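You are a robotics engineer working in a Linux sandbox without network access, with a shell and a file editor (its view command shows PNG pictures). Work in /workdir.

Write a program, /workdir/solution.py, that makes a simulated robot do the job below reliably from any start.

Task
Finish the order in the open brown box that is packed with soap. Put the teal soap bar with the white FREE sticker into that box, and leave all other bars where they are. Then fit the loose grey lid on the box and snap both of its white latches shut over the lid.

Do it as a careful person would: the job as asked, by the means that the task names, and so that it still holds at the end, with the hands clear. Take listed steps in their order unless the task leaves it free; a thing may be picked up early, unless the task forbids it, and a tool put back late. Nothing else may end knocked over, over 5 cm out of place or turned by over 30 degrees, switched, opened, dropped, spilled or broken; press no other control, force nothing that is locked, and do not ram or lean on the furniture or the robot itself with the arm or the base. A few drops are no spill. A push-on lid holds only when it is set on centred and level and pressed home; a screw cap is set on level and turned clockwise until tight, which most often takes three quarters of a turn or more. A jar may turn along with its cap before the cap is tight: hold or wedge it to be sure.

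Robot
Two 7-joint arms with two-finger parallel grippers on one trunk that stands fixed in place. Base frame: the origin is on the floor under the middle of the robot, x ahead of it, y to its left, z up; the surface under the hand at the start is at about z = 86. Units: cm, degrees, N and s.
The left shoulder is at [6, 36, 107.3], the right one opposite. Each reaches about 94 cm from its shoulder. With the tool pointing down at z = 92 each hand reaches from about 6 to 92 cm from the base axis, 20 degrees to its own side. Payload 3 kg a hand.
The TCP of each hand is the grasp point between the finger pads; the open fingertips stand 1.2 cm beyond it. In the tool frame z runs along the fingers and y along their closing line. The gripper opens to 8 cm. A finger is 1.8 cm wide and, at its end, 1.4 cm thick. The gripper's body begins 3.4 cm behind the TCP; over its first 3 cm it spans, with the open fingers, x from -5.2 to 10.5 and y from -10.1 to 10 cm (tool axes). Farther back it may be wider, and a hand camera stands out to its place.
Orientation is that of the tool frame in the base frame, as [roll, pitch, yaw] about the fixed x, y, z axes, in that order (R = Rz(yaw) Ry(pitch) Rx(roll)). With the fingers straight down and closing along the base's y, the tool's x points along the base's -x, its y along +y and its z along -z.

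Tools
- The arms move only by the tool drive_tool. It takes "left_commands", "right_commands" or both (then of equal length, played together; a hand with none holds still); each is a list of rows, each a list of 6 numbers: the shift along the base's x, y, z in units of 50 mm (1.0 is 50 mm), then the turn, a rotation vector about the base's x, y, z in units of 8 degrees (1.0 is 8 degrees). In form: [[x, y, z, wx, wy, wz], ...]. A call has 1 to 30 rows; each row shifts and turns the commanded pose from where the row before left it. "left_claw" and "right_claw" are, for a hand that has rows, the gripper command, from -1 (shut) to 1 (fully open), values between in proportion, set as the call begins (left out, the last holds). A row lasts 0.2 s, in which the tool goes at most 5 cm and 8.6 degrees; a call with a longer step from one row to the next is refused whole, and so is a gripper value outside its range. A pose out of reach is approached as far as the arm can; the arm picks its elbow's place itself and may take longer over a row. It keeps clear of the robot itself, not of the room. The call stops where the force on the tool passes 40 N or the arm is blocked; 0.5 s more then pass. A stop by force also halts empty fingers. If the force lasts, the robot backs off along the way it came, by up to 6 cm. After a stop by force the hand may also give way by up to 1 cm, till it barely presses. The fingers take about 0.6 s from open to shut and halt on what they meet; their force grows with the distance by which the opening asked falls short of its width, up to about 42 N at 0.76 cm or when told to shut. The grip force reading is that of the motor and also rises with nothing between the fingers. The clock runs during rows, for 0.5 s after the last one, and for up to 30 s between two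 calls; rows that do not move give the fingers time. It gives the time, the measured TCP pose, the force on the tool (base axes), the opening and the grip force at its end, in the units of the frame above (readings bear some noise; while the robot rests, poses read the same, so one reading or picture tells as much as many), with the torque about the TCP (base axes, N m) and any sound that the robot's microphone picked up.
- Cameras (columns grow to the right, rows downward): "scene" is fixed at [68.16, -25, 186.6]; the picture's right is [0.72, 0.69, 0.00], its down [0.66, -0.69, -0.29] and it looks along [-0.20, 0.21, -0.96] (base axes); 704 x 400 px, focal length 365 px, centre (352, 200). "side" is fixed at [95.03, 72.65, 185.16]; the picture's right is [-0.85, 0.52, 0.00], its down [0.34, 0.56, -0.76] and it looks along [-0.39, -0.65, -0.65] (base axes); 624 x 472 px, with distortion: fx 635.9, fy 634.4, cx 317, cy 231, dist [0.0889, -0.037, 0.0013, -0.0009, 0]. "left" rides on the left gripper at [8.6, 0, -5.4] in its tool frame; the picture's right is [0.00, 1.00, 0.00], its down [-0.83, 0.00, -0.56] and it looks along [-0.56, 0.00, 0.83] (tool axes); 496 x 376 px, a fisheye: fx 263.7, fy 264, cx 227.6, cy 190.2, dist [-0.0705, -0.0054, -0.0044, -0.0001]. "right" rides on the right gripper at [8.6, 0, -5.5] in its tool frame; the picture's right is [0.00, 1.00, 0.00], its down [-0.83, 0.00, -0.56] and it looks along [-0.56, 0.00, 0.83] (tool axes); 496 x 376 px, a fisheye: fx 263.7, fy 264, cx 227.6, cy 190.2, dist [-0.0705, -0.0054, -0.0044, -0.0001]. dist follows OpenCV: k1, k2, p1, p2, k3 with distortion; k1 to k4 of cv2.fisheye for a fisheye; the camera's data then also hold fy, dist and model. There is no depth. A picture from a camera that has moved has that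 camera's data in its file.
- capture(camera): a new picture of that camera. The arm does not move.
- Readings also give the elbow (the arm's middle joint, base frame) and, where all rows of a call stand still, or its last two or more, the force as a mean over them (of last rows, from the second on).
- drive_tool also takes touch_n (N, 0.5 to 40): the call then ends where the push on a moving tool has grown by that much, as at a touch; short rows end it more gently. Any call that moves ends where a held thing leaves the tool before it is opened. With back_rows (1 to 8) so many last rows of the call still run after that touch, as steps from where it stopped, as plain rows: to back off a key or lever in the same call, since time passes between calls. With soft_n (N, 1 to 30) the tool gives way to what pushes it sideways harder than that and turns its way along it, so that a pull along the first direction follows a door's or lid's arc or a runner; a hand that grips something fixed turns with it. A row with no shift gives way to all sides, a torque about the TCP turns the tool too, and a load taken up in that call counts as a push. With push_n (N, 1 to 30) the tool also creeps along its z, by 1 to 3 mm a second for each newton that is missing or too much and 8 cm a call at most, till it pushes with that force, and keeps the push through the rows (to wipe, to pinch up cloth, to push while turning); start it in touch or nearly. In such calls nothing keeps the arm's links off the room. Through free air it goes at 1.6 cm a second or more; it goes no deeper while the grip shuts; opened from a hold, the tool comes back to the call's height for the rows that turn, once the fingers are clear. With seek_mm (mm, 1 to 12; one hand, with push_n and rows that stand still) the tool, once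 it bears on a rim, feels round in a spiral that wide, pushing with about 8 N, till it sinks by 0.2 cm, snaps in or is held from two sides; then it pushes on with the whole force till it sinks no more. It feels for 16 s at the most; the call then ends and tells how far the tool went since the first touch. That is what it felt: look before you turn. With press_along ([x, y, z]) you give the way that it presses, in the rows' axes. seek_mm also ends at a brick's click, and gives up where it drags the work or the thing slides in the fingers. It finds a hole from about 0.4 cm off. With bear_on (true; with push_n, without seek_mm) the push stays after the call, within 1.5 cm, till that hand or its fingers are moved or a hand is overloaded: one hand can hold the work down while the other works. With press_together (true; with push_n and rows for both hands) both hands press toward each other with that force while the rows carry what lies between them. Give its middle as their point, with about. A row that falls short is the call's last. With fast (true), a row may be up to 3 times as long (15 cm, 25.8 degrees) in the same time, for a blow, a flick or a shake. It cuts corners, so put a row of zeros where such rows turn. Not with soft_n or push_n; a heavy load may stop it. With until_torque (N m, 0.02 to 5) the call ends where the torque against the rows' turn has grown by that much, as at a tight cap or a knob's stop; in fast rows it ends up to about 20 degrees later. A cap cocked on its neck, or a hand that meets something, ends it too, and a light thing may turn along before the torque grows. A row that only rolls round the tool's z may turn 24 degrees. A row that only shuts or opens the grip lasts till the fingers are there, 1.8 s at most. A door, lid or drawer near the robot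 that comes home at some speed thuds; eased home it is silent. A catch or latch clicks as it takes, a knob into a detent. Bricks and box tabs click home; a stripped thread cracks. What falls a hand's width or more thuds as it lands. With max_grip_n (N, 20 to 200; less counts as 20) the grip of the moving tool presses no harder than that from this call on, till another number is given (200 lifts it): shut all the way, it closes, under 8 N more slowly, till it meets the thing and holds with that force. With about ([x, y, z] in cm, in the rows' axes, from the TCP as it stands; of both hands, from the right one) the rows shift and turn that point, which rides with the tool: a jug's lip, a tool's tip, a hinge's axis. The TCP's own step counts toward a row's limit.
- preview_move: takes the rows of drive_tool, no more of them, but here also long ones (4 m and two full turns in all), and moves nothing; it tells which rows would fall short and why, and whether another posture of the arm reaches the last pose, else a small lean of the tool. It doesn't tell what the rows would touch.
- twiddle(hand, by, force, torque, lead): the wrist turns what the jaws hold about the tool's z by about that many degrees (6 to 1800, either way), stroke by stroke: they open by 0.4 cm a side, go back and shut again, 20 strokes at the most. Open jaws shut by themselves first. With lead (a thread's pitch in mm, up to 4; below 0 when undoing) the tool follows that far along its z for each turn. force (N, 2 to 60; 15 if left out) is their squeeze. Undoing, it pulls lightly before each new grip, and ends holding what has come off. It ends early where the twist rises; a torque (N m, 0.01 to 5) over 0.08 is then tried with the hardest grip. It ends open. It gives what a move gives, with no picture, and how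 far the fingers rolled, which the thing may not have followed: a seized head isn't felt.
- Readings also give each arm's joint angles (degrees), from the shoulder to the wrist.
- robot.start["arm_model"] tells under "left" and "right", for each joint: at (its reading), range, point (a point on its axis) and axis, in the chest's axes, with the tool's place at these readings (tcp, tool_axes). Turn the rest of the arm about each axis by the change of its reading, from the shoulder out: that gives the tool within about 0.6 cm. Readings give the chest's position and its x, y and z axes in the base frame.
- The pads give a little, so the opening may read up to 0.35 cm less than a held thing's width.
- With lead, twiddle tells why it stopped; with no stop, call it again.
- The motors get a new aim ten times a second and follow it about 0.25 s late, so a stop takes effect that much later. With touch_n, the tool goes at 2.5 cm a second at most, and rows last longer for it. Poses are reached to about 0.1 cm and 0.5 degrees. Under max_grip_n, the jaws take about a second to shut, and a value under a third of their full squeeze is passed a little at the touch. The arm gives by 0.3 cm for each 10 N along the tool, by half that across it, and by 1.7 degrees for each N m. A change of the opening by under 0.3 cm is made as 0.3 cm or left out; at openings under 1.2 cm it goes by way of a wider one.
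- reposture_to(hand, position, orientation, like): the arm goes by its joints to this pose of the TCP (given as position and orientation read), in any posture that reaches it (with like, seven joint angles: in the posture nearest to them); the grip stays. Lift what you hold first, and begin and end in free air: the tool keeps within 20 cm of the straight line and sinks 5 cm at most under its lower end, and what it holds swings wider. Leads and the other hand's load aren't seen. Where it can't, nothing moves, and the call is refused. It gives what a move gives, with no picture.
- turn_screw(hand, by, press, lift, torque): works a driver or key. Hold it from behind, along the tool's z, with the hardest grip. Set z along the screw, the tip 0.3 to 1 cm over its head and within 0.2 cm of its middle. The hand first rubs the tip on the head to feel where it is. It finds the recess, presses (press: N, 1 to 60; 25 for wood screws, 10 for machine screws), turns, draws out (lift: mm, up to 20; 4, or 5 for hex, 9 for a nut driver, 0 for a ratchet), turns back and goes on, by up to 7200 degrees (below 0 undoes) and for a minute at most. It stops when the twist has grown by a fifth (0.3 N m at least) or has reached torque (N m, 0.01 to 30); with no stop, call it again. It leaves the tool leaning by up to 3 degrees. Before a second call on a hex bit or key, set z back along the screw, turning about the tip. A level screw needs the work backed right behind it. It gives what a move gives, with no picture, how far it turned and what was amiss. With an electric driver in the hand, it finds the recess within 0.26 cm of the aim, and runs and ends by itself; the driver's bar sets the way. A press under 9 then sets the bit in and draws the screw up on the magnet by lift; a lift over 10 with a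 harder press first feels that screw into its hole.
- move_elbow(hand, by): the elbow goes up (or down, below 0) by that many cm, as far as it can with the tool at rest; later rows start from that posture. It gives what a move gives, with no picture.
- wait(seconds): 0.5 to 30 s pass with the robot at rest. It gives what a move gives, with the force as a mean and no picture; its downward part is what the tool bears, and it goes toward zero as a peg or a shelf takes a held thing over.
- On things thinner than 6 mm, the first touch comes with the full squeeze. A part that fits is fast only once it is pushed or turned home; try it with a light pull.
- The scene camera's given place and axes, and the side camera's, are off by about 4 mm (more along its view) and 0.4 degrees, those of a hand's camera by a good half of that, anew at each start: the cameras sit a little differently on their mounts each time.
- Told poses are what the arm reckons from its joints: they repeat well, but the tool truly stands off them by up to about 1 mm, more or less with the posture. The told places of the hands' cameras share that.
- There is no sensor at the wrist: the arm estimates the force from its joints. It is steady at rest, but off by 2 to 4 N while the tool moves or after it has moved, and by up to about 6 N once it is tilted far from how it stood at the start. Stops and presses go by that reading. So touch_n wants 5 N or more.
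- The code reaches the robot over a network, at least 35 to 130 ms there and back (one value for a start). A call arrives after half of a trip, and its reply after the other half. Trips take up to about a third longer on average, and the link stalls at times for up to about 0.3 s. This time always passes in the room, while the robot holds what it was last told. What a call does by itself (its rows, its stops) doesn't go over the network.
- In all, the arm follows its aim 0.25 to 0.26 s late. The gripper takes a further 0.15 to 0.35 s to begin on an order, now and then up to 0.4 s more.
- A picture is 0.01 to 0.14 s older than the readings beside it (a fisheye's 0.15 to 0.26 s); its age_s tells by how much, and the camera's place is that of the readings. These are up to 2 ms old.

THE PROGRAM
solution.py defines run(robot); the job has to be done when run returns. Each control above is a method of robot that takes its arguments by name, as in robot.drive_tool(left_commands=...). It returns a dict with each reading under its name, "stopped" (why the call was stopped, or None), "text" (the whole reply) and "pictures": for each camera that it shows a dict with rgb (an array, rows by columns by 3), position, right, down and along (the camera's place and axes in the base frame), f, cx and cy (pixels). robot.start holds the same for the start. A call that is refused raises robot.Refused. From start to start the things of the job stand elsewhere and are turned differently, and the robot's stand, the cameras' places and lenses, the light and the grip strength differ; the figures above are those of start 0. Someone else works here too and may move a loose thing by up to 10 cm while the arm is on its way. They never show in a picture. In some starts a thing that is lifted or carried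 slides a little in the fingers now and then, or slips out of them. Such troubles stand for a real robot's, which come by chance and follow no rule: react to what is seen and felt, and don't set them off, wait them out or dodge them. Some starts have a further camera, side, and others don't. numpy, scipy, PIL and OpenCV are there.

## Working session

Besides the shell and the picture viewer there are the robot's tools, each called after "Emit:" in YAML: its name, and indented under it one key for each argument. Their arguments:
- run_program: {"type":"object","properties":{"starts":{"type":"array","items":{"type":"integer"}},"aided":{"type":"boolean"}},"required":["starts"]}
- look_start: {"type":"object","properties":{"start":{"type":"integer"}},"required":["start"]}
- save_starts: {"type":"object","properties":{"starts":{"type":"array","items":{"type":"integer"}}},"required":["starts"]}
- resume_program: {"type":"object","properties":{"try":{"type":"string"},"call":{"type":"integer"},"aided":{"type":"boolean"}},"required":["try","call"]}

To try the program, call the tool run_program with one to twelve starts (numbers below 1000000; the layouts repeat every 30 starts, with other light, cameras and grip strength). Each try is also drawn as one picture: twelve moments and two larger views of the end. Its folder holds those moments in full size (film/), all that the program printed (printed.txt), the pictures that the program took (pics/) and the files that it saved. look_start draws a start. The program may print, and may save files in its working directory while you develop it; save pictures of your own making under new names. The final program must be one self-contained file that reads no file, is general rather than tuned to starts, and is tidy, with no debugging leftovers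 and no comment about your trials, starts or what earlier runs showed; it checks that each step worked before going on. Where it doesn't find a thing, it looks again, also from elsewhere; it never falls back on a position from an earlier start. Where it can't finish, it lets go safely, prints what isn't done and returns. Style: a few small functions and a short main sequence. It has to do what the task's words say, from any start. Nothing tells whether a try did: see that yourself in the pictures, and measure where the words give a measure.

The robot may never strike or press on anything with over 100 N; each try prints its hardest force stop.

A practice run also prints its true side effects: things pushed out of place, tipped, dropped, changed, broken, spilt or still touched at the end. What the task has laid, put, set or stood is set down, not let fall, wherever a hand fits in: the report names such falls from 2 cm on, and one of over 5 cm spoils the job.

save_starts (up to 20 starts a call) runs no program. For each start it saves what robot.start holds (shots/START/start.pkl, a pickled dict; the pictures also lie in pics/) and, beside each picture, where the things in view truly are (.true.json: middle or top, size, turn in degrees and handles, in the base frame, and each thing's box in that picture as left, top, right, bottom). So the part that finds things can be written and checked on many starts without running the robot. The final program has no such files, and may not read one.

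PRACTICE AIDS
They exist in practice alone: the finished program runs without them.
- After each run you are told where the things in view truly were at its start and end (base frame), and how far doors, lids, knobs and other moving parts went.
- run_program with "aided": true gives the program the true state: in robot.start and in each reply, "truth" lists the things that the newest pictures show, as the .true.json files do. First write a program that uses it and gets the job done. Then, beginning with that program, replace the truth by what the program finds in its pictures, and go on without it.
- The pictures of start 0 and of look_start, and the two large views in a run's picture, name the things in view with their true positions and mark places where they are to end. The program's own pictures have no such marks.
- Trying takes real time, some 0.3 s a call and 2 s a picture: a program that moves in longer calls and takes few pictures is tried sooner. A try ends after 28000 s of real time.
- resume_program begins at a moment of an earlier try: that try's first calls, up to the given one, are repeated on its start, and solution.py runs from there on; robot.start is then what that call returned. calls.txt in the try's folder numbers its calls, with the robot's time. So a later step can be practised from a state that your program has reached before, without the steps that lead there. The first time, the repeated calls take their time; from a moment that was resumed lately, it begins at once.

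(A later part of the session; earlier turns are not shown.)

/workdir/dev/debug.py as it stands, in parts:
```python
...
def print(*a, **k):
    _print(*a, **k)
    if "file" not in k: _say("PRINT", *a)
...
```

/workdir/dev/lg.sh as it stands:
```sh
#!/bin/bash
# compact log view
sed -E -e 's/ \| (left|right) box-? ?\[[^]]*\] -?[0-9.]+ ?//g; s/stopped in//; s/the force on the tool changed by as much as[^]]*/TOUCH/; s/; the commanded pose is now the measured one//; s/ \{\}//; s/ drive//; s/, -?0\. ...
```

```bash
cd /workdir && bash dev/lg.sh runs/010_start39/log.txt | head -50; python3 -c "
import pickle
p=pickle.load(open('runs/010_start52/01_left.pkl','rb'))
for t in p['truth']:
    if t['name']!='soap bar': print(t)
"
```

```text
 left n=5 t 1.6 [47.89,23.99,122.99] [180.0,-14.8,-180.0] F [-0.4,-1.0,1.0] op 8.01 el [6.99,35.01,139.9] 
 right n=3 t 2.8 [47.94,-14.03,123.09] [-180.0,-15.0,-180.0] F [1.2,-0.3,0.6] op 8.01 el [10.01,-33.41,139.59] 
LOOK 01_left bar [39.8,30.3,87.0] 154.0 0 | box [68.7,-13.3,93.0] -88.0 0 | lid [44.0,-10.0,86.7] -90.0 0
LOOK 02_right bar [39.8,30.3,87.0] 154.0 0 | box [68.7,-13.3,93.0] -88.0 0 | lid [44.0,-10.0,86.7] -90.0 0
LOOK 03_scene bar [39.8,30.3,87.0] 154.0 0 | box [68.7,-13.3,93.0] -88.0 0 | lid [44.0,-10.0,86.7] -90.0 0
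  locate box [67.94,-12.88,100.0,1.8] (5.8s)
 left n=1 t 7.7 [48.05,23.97,123.02] [180.0,-14.9,179.9] F [-1.7,-1.8,-0.1] op 8.01 el [7.3,35.0,139.91] 
 right n=1 t 8.5 [48.06,-14.04,122.93] [-180.0,-15.0,-180.0] F [1.0,0.1,0.3] op 8.01 el [10.09,-33.4,139.59] 
LOOK 04_left bar [39.8,30.3,87.0] 154.0 0 | box [68.7,-13.3,93.0] -88.0 0 | lid [44.0,-10.0,86.7] -90.0 0
LOOK 05_right bar [39.8,30.3,87.0] 154.0 0 | box [68.7,-13.3,93.0] -88.0 0 | lid [44.0,-10.0,86.7] -90.0 0
LOOK 06_scene bar [39.8,30.3,87.0] 154.0 0 | box [68.7,-13.3,93.0] -88.0 0 | lid [44.0,-10.0,86.7] -90.0 0
  locate bar [39.96,30.43,88.1,63.99] (12.2s)
 left n=1 {'left_claw': 1.0} t 15.7 [48.05,23.97,123.02] [-180.0,-14.9,179.9] F [-1.8,-1.7,-0.1] op 8.01 el [7.3,35.0,139.91] 
 left n=6 t 17.5 [39.95,30.5,110.94] [180.0,0.0,153.9] F [-0.8,0.2,0.6] op 8.01 el [-7.09,38.5,137.1] 
 left n=3 t 18.7 [39.94,30.42,102.11] [179.9,-0.2,154.0] F [0.1,-1.4,1.0] op 8.01 el [-4.3,37.91,138.2] 
LOOK 07_left 
  locate bar [39.81,30.54,88.1,-116.39] (0.4s)
 left n=3 t 20.3 [39.8,30.6,92.14] [-179.9,0.0,154.0] F [-0.4,1.0,0.7] op 8.01 el [2.99,36.72,139.8] 
LOOK 08_left 
  locate bar [39.46,30.7,88.1,-116.19] (0.3s)
 left n=1 t 21.5 [39.53,30.62,92.05] [-179.9,0.1,153.5] F [-0.6,0.1,0.4] op 8.01 el [2.69,36.79,139.79] 
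 left n=11 {'touch_n': 8} t 24.2 [39.37,30.78,87.91] [-179.9,0.0,154.0] F [-0.6,0.2,0.3] op 8.01 el [7.3,36.0,139.89] 
 left n=1 {'left_claw': -1.0} t 25.9 [39.37,30.79,87.92] [-179.9,0.0,154.0] F [-1.2,0.2,1.1] op 6.07 el [7.3,36.0,139.89] 
 left n=4 t 27.3 [39.36,30.75,95.86] [-179.9,-0.1,154.0] F [-1.5,-0.3,-2.0] op 6.07 el [-1.02,37.42,139.21] 
 left n=13 t 30.5 [64.62,14.99,105.0] [179.9,0.1,92.1] F [0.4,0.2,-0.7] op 6.07 el [20.72,30.88,136.0] 
 left n=10 t 35.3 [65.15,-3.49,105.0] [180.0,-0.1,91.8] F [-0.6,0.2,-1.1] op 6.07 el [35.41,33.8,121.29] 
 left n=2 t 36.1 [65.15,-3.46,105.01] [180.0,0.0,91.8] F [-0.6,0.2,-1.2] op 6.07 el [35.41,33.8,121.29] 
PRINT pack_bar: the left hand did not get there (out of reach)
 left n=1 t 36.9 [65.15,-3.46,105.01] [180.0,0.0,91.8] F [-0.6,0.3,-1.2] op 6.07 el [35.41,33.8,121.29] 
 left n=18 t 41.8 [39.44,30.67,104.98] [179.9,-0.2,153.7] F [0.1,-0.8,-1.3] op 6.07 el [5.89,64.79,122.71] 
 left n=6 t 43.6 [39.39,30.73,90.99] [180.0,0.2,154.1] F [-1.3,-0.3,-0.4] op 6.07 el [7.88,65.09,121.99] 
 left n=9 {'touch_n': 6} t 46.0 [39.44,30.8,88.19] [-180.0,0.5,154.1] F [-0.6,-0.2,-0.2] op 6.07 el [9.01,65.2,121.6] [" row 9 (left hand): TOUCH]
 left n=1 {'left_claw': 0.8175000000000001} t 47.7 [39.36,30.85,88.19] [180.0,0.0,154.1] F [-1.2,0.4,0.0] op 7.26 el [9.09,65.2,121.71] 
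 left n=3 t 48.9 [39.33,30.92,96.29] [180.0,0.1,154.1] F [-1.3,0.0,-0.6] op 7.26 el [6.2,65.09,122.11] 
 left n=5 t 50.5 [39.39,30.88,112.87] [180.0,0.1,154.1] F [-0.4,0.7,-0.9] op 7.26 el [6.2,63.99,124.09] 
 right n=1 t 51.3 [48.04,-14.0,122.96] [-180.0,-15.0,-180.0] F [1.5,1.2,0.1] op 8.01 el [10.09,-33.4,139.59] 
 left n=6 t 53.1 [48.11,24.06,123.01] [-179.7,-15.0,-179.9] F [-0.8,-0.4,0.7] op 7.26 el [15.21,50.79,134.9] 
LOOK 09_left bar [40.0,30.5,87.0] 154.0 0 | box [68.7,-13.3,93.0] -88.0 0 | lid [44.0,-10.0,86.7] -90.0 0
LOOK 10_right bar [40.0,30.5,87.0] 154.0 0 | box [68.7,-13.3,93.0] -88.0 0 | lid [44.0,-10.0,86.7] -90.0 0
LOOK 11_scene bar [40.0,30.5,87.0] 154.0 0 | box [68.7,-13.3,93.0] -88.0 0 | lid [44.0,-10.0,86.7] -90.0 0
  locate box [68.35,-13.45,100.0,2.21] (3.5s)
 right n=1 t 57.6 [48.02,-14.01,122.98] [-180.0,-15.0,-180.0] F [0.6,1.0,-0.7] op 8.01 el [10.1,-33.4,139.61] 
 left n=1 t 58.4 [47.93,24.03,122.94] [-179.7,-14.9,-179.9] F [-0.8,-1.3,1.0] op 7.26 el [15.1,50.91,134.9] 
LOOK 12_left bar [40.0,30.5,87.0] 154.0 0 | box [68.7,-13.3,93.0] -88.0 0 | lid [44.0,-10.0,86.7] -90.0 0
LOOK 13_right bar [40.0,30.5,87.0] 154.0 0 | box [68.7,-13.3,93.0] -88.0 0 | lid [44.0,-10.0,86.7] -90.0 0
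LOOK 14_scene bar [40.0,30.5,87.0] 154.0 0 | box [68.7,-13.3,93.0] -88.0 0 | lid [44.0,-10.0,86.7] -90.0 0
  locate bar [38.73,29.47,88.1,64.25] (12.9s)
 left n=1 {'left_claw': 1.0} t 65.9 [47.97,24.01,122.98] [179.9,-15.0,179.7] F [-1.5,-1.4,0.2] op 7.96 el [15.19,50.71,134.99] 
 left n=6 t 67.7 [38.68,29.39,110.97] [-179.9,0.0,154.5] F [0.5,-0.3,0.4] op 7.96 el [6.41,64.01,124.11] 
 left n=3 t 68.8 [38.72,29.54,102.1] [-179.8,0.0,154.2] F [-0.9,-0.1,0.8] op 7.96 el [6.19,64.82,122.7] 
{'name': 'stickered soap bar', 'centre': [42.3, 17.0, 87.0], 'size': [11.5, 6.1, 2.1], 'yaw': 5.0, 'tilt': 0, 'foot_top_z': [86.0, 88.1]}
{'name': 'storage box', 'centre': [63.7, -8.2, 93.0], 'size': [28.7, 21.1, 14.0], 'yaw': -88.0, 'tilt': 0, 'foot_top_z': [86.0, 100.0]}
{'name': 'left box-one latch', 'centre': [63.1, 6.6, 98.2], 'handles': [[63.0, 8.1, 98.0]], 'moves': 'turns', 'axis': [-1.0, -0.04, 0.0], 'pivot': [63.1, 6.0, 99.1], 'now': 170.0, 'shut_open': [0.0, 170.0]}
{'name': 'right box-one latch', 'centre': [64.2, -23.1, 98.2], 'handles': [[64.3, -24.6, 98.0]], 'moves': 'turns', 'axis': [1.0, 0.04, 0.0], 'pivot': [64.2, -22.5, 99.1], 'now': 170.0, 'shut_open': [0.0, 170.0]}
{'name': 'box lid', 'centre': [39.0, -5.0, 86.7], 'size': [29.8, 22.2, 1.4], 'yaw': -90.0, 'tilt': 0, 'foot_top_z': [86.0, 87.4]}
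```

View /workdir/runs/010_start52/film.png

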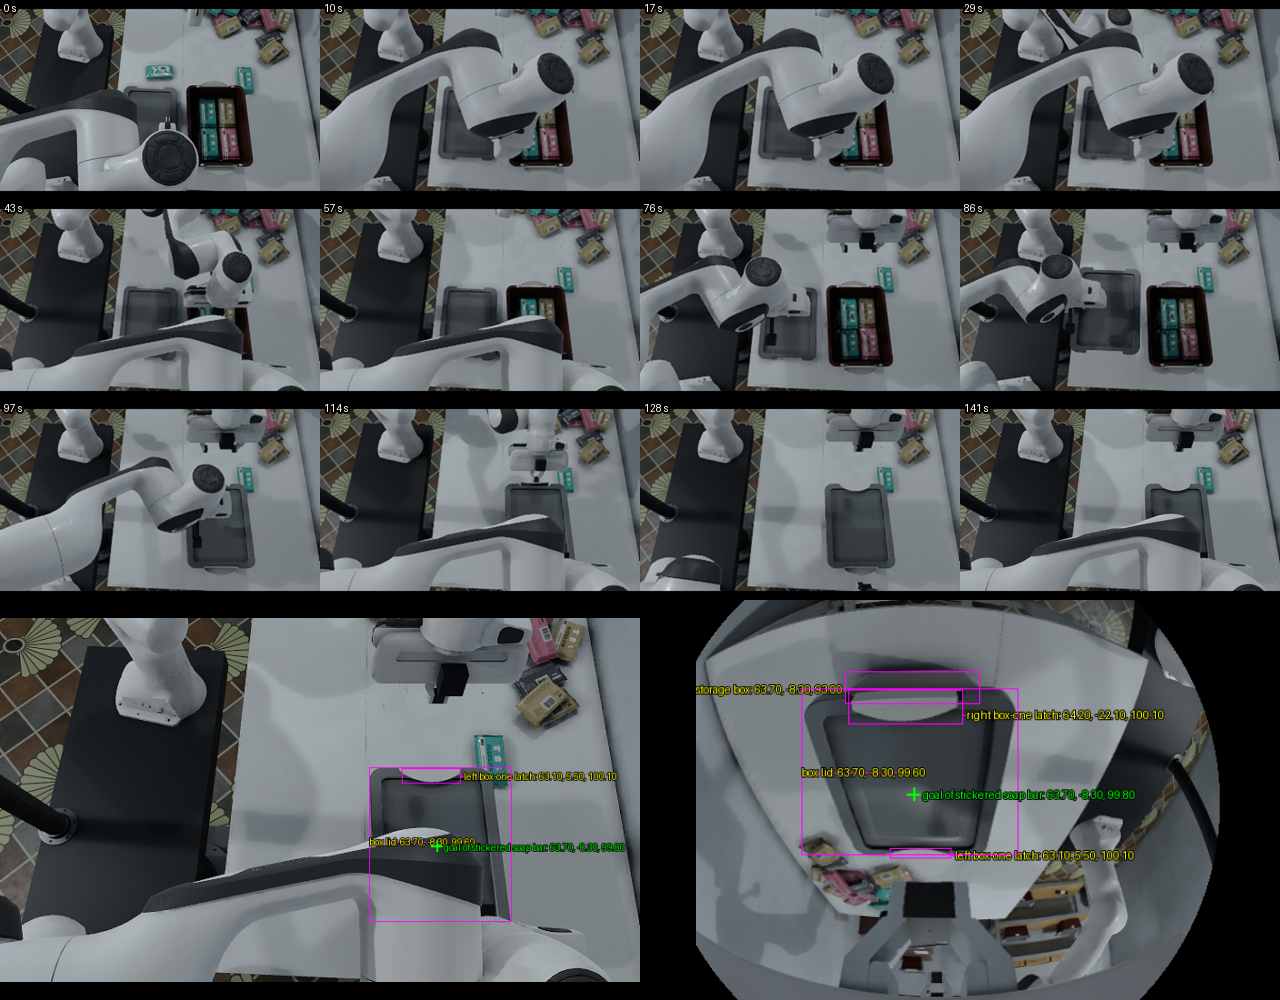

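```bash
cd /workdir && for s in 32 39 47; do echo == $s; grep -n -B3 -A3 "left the tool" runs/010_start$s/log.txt | bash dev/lg.sh | cut -c1-330; grep "LOOK" runs/010_start$s/log.txt | bash dev/lg.sh | awk '{print $3,$4,$5,$6}' | uniq; done
```

```text
== 32
22- left n=11 {'touch_n': 8} t 29.1 [59.18,37.35,87.84] [179.8,0.0,34.9] F [-1.3,-1.9,3.7] op 8.0 el [22.09,34.21,135.7] 
23- left n=1 {'left_claw': -1.0} t 30.8 [59.18,37.35,87.84] [179.8,0.0,34.9] F [-1.2,-1.9,3.5] op 6.05 el [22.08,34.28,135.71] 
24- left n=4 t 32.2 [59.15,37.37,95.82] [179.9,0.0,34.9] F [0.0,1.1,-0.1] op 6.05 el [17.39,35.41,137.91] 
25: left n=9 t 34.5 [64.61,21.71,103.81] [-179.8,-0.3,85.6] F [-1.0,-0.8,1.2] op 0.0 el [19.6,31.61,136.69] ['heard: thud',' row 8 (left hand): the held thing left the tool']
26:PRINT pack_bar: the left hand did not get there ( row 8 (left hand): the held thing left the tool)
27- left n=1 {'left_claw': -0.7} t 35.7 [64.61,21.7,103.82] [-179.9,-0.3,85.5] F [-1.1,-1.1,2.0] op 1.2 el [19.6,31.61,136.69] 
28- left n=3 t 37.0 [64.57,21.7,111.83] [-179.9,-0.3,85.5] F [-0.3,0.5,0.7] op 1.2 el [18.09,32.3,137.4] 
29- left n=16 t 40.8 [47.96,23.94,122.97] [179.9,-15.2,-179.9] F [-0.7,-1.8,1.0] op 1.2 el [7.6,36.5,139.9] 
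bar [58.3,36.7,87.0] -146.0 0
   
bar [63.3,23.9,87.0] -104.0 0
   
bar [65.8,-4.2,104.1] -88.0 0
bar [66.3,-4.4,95.7] -89.0 0
bar [66.2,-4.4,95.7] -89.0 0
bar [66.3,-4.5,95.7] -89.0 0
== 39
136- left n=11 {'touch_n': 8} t 170.3 [39.97,31.5,87.9] [179.8,-0.1,153.9] F [-0.7,0.2,-0.3] op 7.94 el [9.19,66.02,119.79] 
137- left n=1 {'left_claw': -1.0} t 172.0 [39.95,31.49,87.91] [179.9,-0.1,153.9] F [-0.5,0.9,0.1] op 6.07 el [9.19,66.02,119.79] 
138- left n=4 t 173.4 [39.97,31.44,95.92] [179.9,-0.2,153.9] F [-0.7,0.1,-2.3] op 6.07 el [7.02,65.9,120.5] 
139: left n=13 t 176.3 [60.18,17.71,103.33] [180.0,-0.2,103.3] F [-0.3,0.2,-1.2] op 0.0 el [28.9,53.9,122.1] ['heard: thud',' row 11 (left hand): the held thing left the tool']
140:PRINT pack_bar: the left hand did not get there ( row 11 (left hand): the held thing left the tool)
141- left n=1 {'left_claw': -0.7} t 177.5 [60.17,17.71,103.32] [180.0,-0.2,103.3] F [-0.5,0.0,-1.3] op 1.21 el [28.89,53.91,122.21] 
142- left n=3 t 178.7 [60.17,17.75,111.3] [180.0,-0.2,103.3] F [-0.3,-1.2,-0.5] op 1.21 el [28.19,52.49,124.69] 
143-PRINT Not done: put the bar in the box,fit the lid,shut the left latch,shut the right latch
bar [39.8,30.3,87.0] 154.0 0
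   
bar [40.0,30.5,87.0] 154.0 0
   
bar [40.2,30.8,87.0] 154.0 0
   
bar [40.4,31.0,87.0] 154.0 0
   
== 47
28- left n=11 {'touch_n': 8} t 27.0 [76.55,27.94,87.82] [-179.8,-0.1,140.1] F [0.4,0.2,0.0] op 7.99 el [32.82,33.4,125.7] 
29- left n=1 {'left_claw': -1.0} t 28.8 [76.55,27.97,87.84] [-179.8,0.0,140.1] F [0.4,-1.0,0.6] op 6.08 el [32.82,33.4,125.7] 
30- left n=4 t 30.2 [76.53,28.01,95.81] [-179.7,-0.1,140.1] F [0.0,0.0,-1.4] op 6.08 el [30.69,33.6,128.52] 
31: left n=7 t 32.7 [69.64,19.48,105.03] [179.8,0.1,92.3] F [0.1,-0.4,-0.2] op 1.06 el [24.39,32.91,134.1] ['heard: thud',' row 7 (left hand): the held thing left the tool']
32:PRINT pack_bar: the left hand did not get there ( row 7 (left hand): the held thing left the tool)
33- left n=1 t 33.5 [69.64,19.5,105.01] [179.8,0.1,92.3] F [0.0,-0.6,-0.4] op 0.0 el [24.39,32.91,134.1] 
34- left n=7 t 35.5 [76.5,27.92,105.05] [-179.7,0.1,140.3] F [-0.6,0.2,0.7] op 0.0 el [29.1,33.92,130.3] 
35- left n=6 t 37.4 [76.62,27.98,90.77] [-179.8,0.1,140.1] F [-1.3,-1.1,1.0] op 0.0 el [32.11,33.81,126.8] 
bar [77.7,27.1,87.0] -40.0 0
   
bar [70.1,18.5,87.0] -85.0 0
bar [70.6,-5.0,104.2] -87.0 1
bar [71.3,-5.4,95.7] -88.0 0
bar [71.4,-5.4,95.7] -88.0 0
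bar [71.4,-4.9,95.7] -88.0 0
```

```bash
cd /workdir && for r in 009_start13 009_start4 010_start32 010_start42 010_start45 010_start47 010_start52 010_start56; do echo == $r; grep -E "op 2\.[0-9]+ " runs/$r/log.txt | head -1 | bash dev/lg.sh | cut -c1-100;  grep -E "fit (lid|box)" runs/$r/log.txt | bash dev/lg.sh | head -4 | tr '\n' ' '; echo; grep -E "heard: (snap|click)" runs/$r/log.txt | bash dev/lg.sh | sed -E 's/el \[[^]]*\]//' ; done
```

```text
== 009_start13
 right n=1 {'right_claw': -1.0} t 85.5 [29.07,0.1,87.87] [179.9,-0.2,-90.4] F [-3.0,0.2,2.0] op 2.17
  fit box 1.00 [63.11,-2.74,100.08,2.03,0.22,0.48] (0.1s)   fit lid 0.76 [62.58,-2.28,102.68,1.87,0.65,0.65] (0.1s)   fit lid 0.74 [63.07,-2.76,102.83,1.95,0.3,0.43] (0.1s)   fit lid 0.98 [63.09,-2.82,100.19,2.16,-0.02,0.28] (0.1s) 
 right n=9 {'touch_n': 8} t 96.8 [53.68,-3.61,100.78] [-180.0,-0.2,-87.8] F [-3.8,-0.7,2.8] op 2.17  ['heard: snap'," row 9 (right hand): TOUCH]
 left n=3 {'touch_n': 15} t 119.4 [62.64,10.35,102.1] [-180.0,45.0,92.1] F [-0.5,2.3,-0.1] op 0.0  ['heard: click'," row 3 (left hand): TOUCH]
 right n=7 {'touch_n': 15} t 138.6 [63.53,-15.97,102.41] [-179.9,44.8,-87.8] F [-0.5,-0.4,-1.7] op 0.0  ['heard: click']
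== 009_start4
 right n=1 {'right_claw': -1.0} t 78.5 [39.05,-10.18,87.83] [-179.9,-0.1,-90.7] F [-2.0,-2.0,-2.3] o
  fit box 1.00 [73.75,-13.0,99.82,2.43,-0.02,0.52] (0.1s)   fit lid 0.76 [73.87,-12.49,102.27,3.03,1.26,0.5] (0.2s)   fit lid 0.75 [73.67,-12.96,102.71,2.66,-1.39,1.11] (0.1s)   fit lid 0.99 [73.74,-13.08,100.03,2.12,-0.01,0.17] (0.1s) 
 right n=9 {'touch_n': 8} t 89.4 [63.67,-13.79,100.98] [-179.8,0.1,-88.1] F [1.5,-0.3,-1.7] op 2.18  ['heard: snap'," row 9 (right hand): TOUCH]
 left n=3 {'touch_n': 15} t 112.6 [73.19,0.12,102.11] [179.6,45.2,92.0] F [0.7,0.0,1.4] op 0.0  ['heard: click'," row 3 (left hand): TOUCH]
 right n=7 {'touch_n': 15} t 133.4 [74.29,-26.18,102.45] [-179.8,45.1,-87.4] F [-0.7,-1.1,-3.4] op 0.0  ['heard: click']
== 010_start32
 right n=1 {'right_claw': -1.0} t 133.9 [34.07,-5.27,87.88] [179.8,0.2,-90.1] F [-1.9,-0.1,0.2] op 2
  fit box 1.00 [68.44,-8.48,99.66,2.17,0.06,0.3] (0.1s)   fit lid 0.76 [68.21,-8.34,102.12,2.03,0.78,-0.23] (0.1s)   fit lid 0.72 [68.48,-8.44,102.65,1.96,1.22,-0.75] (0.1s)   fit lid 0.72 [68.4,-8.31,102.43,2.23,1.05,-1.09] (0.2s) 
 right n=9 {'touch_n': 8} t 150.7 [58.71,-8.94,100.78] [-179.2,1.6,-87.9] F [-2.2,0.0,0.9] op 2.15  ['heard: snap'," row 9 (right hand): TOUCH]
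 left n=7 {'touch_n': 15} t 172.1 [67.84,4.75,102.4] [-179.8,45.1,92.5] F [1.4,3.0,1.7] op 0.0  ['heard: click']
 right n=7 {'touch_n': 15} t 195.5 [68.95,-21.74,102.4] [179.5,45.2,-88.1] F [-1.5,1.4,0.3] op 0.0  ['heard: click']
== 010_start42
 left n=1 {'left_claw': -0.42999999999999994} t 71.5 [61.19,-3.45,98.5] [-180.0,-0.1,92.0] F [1.0,-2
  fit box 1.00 [63.42,-7.91,100.25,2.14,-0.36,0.36] (0.1s)   fit lid 0.77 [63.19,-7.53,103.19,1.71,-1.18,0.32] (0.1s)   fit lid 0.78 [63.5,-7.87,103.16,2.14,0.26,0.4] (0.1s)   fit lid 1.00 [63.44,-7.94,100.43,2.3,-0.31,0.12] (0.2s) 
 right n=9 {'touch_n': 8} t 114.3 [53.58,-8.73,100.73] [-179.8,0.3,-87.5] F [2.4,0.4,-0.1] op 2.17  ['heard: snap'," row 9 (right hand): TOUCH]
 left n=3 {'touch_n': 15} t 137.5 [63.0,5.28,102.12] [179.8,45.6,92.3] F [1.1,-1.9,0.4] op 0.0  ['heard: click'," row 3 (left hand): TOUCH]
 right n=7 {'touch_n': 15} t 156.6 [63.93,-21.16,102.34] [179.6,45.0,-88.4] F [3.4,-1.5,-0.6] op 0.0  ['heard: click']
== 010_start45
 right n=1 {'right_claw': -1.0} t 84.0 [34.06,-5.28,87.87] [-180.0,0.0,-89.6] F [-0.7,-0.5,-0.5] op 
  fit box 1.00 [68.57,-8.4,99.88,2.39,0.15,0.48] (0.3s)   fit lid 0.76 [68.47,-8.32,102.47,2.26,-0.14,0.66] (0.1s)   fit lid 0.77 [68.58,-8.4,102.77,2.19,0.33,0.63] (0.1s)   fit lid 1.00 [68.65,-8.45,100.02,2.64,0.28,0.08] (0.1s) 
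 right n=9 {'touch_n': 8} t 95.1 [58.73,-8.94,100.73] [-179.9,0.2,-87.3] F [-0.2,0.4,0.5] op 2.16  ['heard: snap'," row 9 (right hand): TOUCH]
 left n=7 {'touch_n': 15} t 116.5 [67.95,4.76,102.37] [180.0,44.8,92.4] F [1.3,1.8,0.8] op 0.0  ['heard: click']
 right n=3 {'touch_n': 15} t 139.0 [69.12,-21.49,102.1] [179.9,45.3,-87.8] F [-3.1,-2.3,12.7] op 0.0  ['heard: click']
== 010_start47
 right n=1 {'right_claw': -1.0} t 126.9 [39.4,-5.3,87.97] [180.0,0.3,-90.4] F [1.3,-2.1,1.4] op 2.18
  fit box 1.00 [73.46,-7.51,99.67,2.37,-0.02,0.54] (0.1s)   fit lid 0.57 [73.3,-9.06,100.95,3.43,-0.24,2.14] (0.1s)   fit lid 0.54 [73.59,-7.39,102.19,3.34,1.73,1.87] (0.1s)   fit lid 0.56 [73.36,-7.6,102.56,2.36,-1.86,2.55] (0.2s) 
 right n=9 {'touch_n': 8} t 306.1 [63.78,-9.02,100.81] [179.6,0.1,-88.0] F [-2.5,-1.5,0.7] op 2.18  ['heard: snap'," row 9 (right hand): TOUCH]
 left n=3 {'touch_n': 15} t 329.0 [72.93,5.53,102.32] [179.2,45.4,91.9] F [2.3,-0.3,-2.1] op 0.0  ['heard: click'," row 3 (left hand): TOUCH]
 right n=7 {'touch_n': 15} t 349.3 [73.9,-20.7,102.44] [179.7,45.2,-87.8] F [-0.8,-0.4,0.8] op 0.0  ['heard: click']
== 010_start52
 right n=1 {'right_claw': -1.0} t 83.5 [29.21,-4.96,87.92] [-180.0,0.0,-90.0] F [0.1,-1.4,0.1] op 2.
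  fit box 1.00 [63.52,-8.26,100.29,2.26,0.33,0.34] (0.1s)   fit lid 0.76 [63.45,-8.39,103.29,2.1,0.41,0.32] (0.1s)   fit lid 0.76 [63.45,-8.14,103.11,2.62,0.63,0.43] (0.1s)   fit lid 1.00 [63.59,-8.35,100.44,2.25,0.46,0.03] (0.1s) 
 right n=9 {'touch_n': 8} t 94.7 [53.6,-8.55,100.78] [-179.9,0.2,-87.7] F [0.4,0.0,-0.3] op 2.17  ['heard: snap'," row 9 (right hand): TOUCH]
 left n=3 {'touch_n': 15} t 117.1 [62.99,5.03,102.1] [-179.8,45.0,92.4] F [2.8,0.9,-0.6] op 0.0  ['heard: click'," row 3 (left hand): TOUCH]
 right n=7 {'touch_n': 15} t 136.5 [64.02,-21.42,102.34] [179.9,44.9,-87.5] F [0.6,0.0,-0.7] op 0.0  ['heard: click']
== 010_start56
 right n=1 {'right_claw': -1.0} t 82.2 [39.11,-4.63,87.89] [179.8,0.2,-90.1] F [0.2,-0.4,-0.6] op 2.
  fit box 1.00 [73.48,-8.08,99.65,2.13,-0.12,0.55] (0.2s)   fit lid 0.76 [73.3,-8.37,101.95,1.7,-0.09,0.51] (0.4s)   fit lid 0.73 [73.52,-8.13,102.44,2.3,-0.41,0.46] (0.4s)   fit lid 1.00 [73.5,-8.14,99.79,2.36,-0.19,0.26] (0.1s) 
 right n=9 {'touch_n': 8} t 93.5 [63.61,-8.25,100.8] [-180.0,0.4,-87.5] F [0.8,-1.2,-2.6] op 2.18  ['heard: snap'," row 9 (right hand): TOUCH]
 left n=3 {'touch_n': 15} t 115.8 [72.94,5.06,102.14] [-179.7,45.4,92.3] F [-0.2,2.8,-0.2] op 0.06  ['heard: click','stops so far: 1,the hardest at 40 N',' row 3 (left hand): the force on the tool passed its
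 right n=7 {'touch_n': 15} t 135.4 [73.91,-21.31,102.37] [-179.9,45.0,-87.5] F [1.3,1.1,-1.5] op 0.0  ['heard: click','stops so far: 1,the hardest at 40 N']
```

```bash
cd /workdir && bash dev/lg.sh runs/010_start56/log.txt | tail -32 | sed -E 's/el \[[^]]*\]//'
```

```text
 right n=9 {'touch_n': 8} t 93.5 [63.61,-8.25,100.8] [-180.0,0.4,-87.5] F [0.8,-1.2,-2.6] op 2.18  ['heard: snap'," row 9 (right hand): TOUCH]
 right n=1 {'right_claw': 0.04499999999999993} t 94.7 [63.64,-8.12,100.82] [179.5,0.9,-87.4] F [-0.4,2.2,-1.0] op 4.16  
 right n=3 t 95.9 [63.62,-8.14,108.85] [179.5,0.9,-87.5] F [0.9,0.4,-0.3] op 4.18  
 right n=6 t 97.8 [71.09,-25.39,120.5] [-179.7,15.2,-87.9] F [1.5,-0.6,-0.9] op 4.18  
LOOK 22_left bar [71.2,-3.8,95.7] -87.0 0 | box [73.7,-8.3,93.0] -88.0 0 | lid [73.7,-8.3,99.6] -88.0 0
  fit lid 1.00 [73.5,-8.14,99.79,2.36,-0.19,0.26] (0.1s)
 left n=1 {'left_claw': -1.0} t 99.5 [70.04,9.09,121.0] [-179.9,15.1,93.1] F [-0.2,0.5,-0.3] op 0.0  
 left n=5 t 101.3 [72.73,13.16,104.13] [179.7,44.9,91.9] F [-1.9,2.5,-2.2] op 0.0  
 left n=19 {'touch_n': 15} t 105.7 [72.75,12.2,96.54] [-179.7,44.9,92.3] F [-2.0,0.9,-1.1] op 0.0  
 left n=8 {'touch_n': 15} t 107.9 [72.8,9.08,96.58] [-179.6,45.3,92.4] F [-2.3,1.1,-2.7] op 0.0  
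 left n=12 {'touch_n': 15} t 110.9 [72.77,9.08,101.14] [179.7,44.9,91.9] F [-1.9,1.5,-1.9] op 0.0  
 left n=5 {'touch_n': 15} t 112.5 [72.96,7.73,102.41] [179.7,44.9,91.9] F [-1.7,2.4,-2.9] op 0.0  
 left n=7 {'touch_n': 15} t 114.6 [72.98,5.23,102.55] [-179.8,45.1,92.4] F [-3.2,4.7,1.7] op 0.0  
 left n=3 {'touch_n': 15} t 115.8 [72.94,5.06,102.14] [-179.7,45.4,92.3] F [-0.2,2.8,-0.2] op 0.06  ['heard: click','stops so far: 1,the hardest at 40 N',' row 3 (left hand): the force on the tool passed its
 left n=2 t 116.8 [72.94,8.14,107.02] [-179.8,44.9,92.3] F [-2.0,1.2,-1.5] op 0.0  ['stops so far: 1,the hardest at 40 N']
 left n=5 t 118.6 [69.82,8.82,121.07] [179.8,15.1,92.4] F [-0.6,-0.2,-0.2] op 0.0  ['stops so far: 1,the hardest at 40 N']
LOOK 23_left bar [71.2,-3.8,95.7] -87.0 0 | box [73.7,-8.3,93.0] -88.0 0 | lid [73.7,-8.3,99.6] -88.0 0
  latch_over_lid True (0.0s)
 right n=1 {'right_claw': -1.0} t 120.4 [71.1,-25.35,120.49] [-179.7,15.1,-87.9] F [1.1,1.3,-1.9] op 0.0  ['stops so far: 1,the hardest at 40 N']
 right n=5 t 122.2 [74.26,-29.3,104.12] [179.8,44.9,-87.9] F [0.1,0.5,-2.0] op 0.0  ['stops so far: 1,the hardest at 40 N']
 right n=19 {'touch_n': 15} t 126.6 [74.26,-28.36,96.53] [179.9,45.3,-87.9] F [-0.3,1.8,-1.5] op 0.0  ['stops so far: 1,the hardest at 40 N']
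 right n=8 {'touch_n': 15} t 128.8 [74.14,-25.27,96.63] [-179.7,45.0,-88.0] F [0.3,3.1,-1.0] op 0.0  ['stops so far: 1,the hardest at 40 N']
 right n=12 {'touch_n': 15} t 131.8 [74.06,-25.23,101.01] [-179.7,45.0,-87.9] F [-1.0,1.5,-1.0] op 0.0  ['stops so far: 1,the hardest at 40 N']
 right n=5 {'touch_n': 15} t 133.4 [74.11,-23.83,102.45] [179.5,45.0,-88.0] F [-0.1,2.3,-1.7] op 0.0  ['stops so far: 1,the hardest at 40 N']
 right n=7 {'touch_n': 15} t 135.4 [73.91,-21.31,102.37] [-179.9,45.0,-87.5] F [1.3,1.1,-1.5] op 0.0  ['heard: click','stops so far: 1,the hardest at 40 N']
 right n=3 {'touch_n': 15} t 136.7 [73.99,-21.32,102.18] [-179.3,45.1,-87.6] F [-2.3,1.3,10.5] op 0.0  ['stops so far: 1,the hardest at 40 N']
 right n=2 t 137.7 [74.1,-24.34,106.39] [179.3,44.7,-88.2] F [0.2,2.2,1.2] op 0.0  ['stops so far: 1,the hardest at 40 N']
 right n=1 t 138.5 [74.09,-24.29,107.1] [-179.7,45.1,-87.9] F [0.6,1.4,-0.6] op 0.0  ['stops so far: 1,the hardest at 40 N']
 right n=5 t 140.2 [71.08,-25.19,121.03] [179.8,15.0,-88.0] F [1.8,1.7,-0.2] op 0.0  ['stops so far: 1,the hardest at 40 N']
LOOK 24_right bar [71.2,-3.8,95.7] -87.0 0 | box [73.7,-8.3,93.0] -88.0 0 | lid [73.7,-8.3,99.6] -88.0 0
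  latch_over_lid True (0.0s)
PRINT Done.
```

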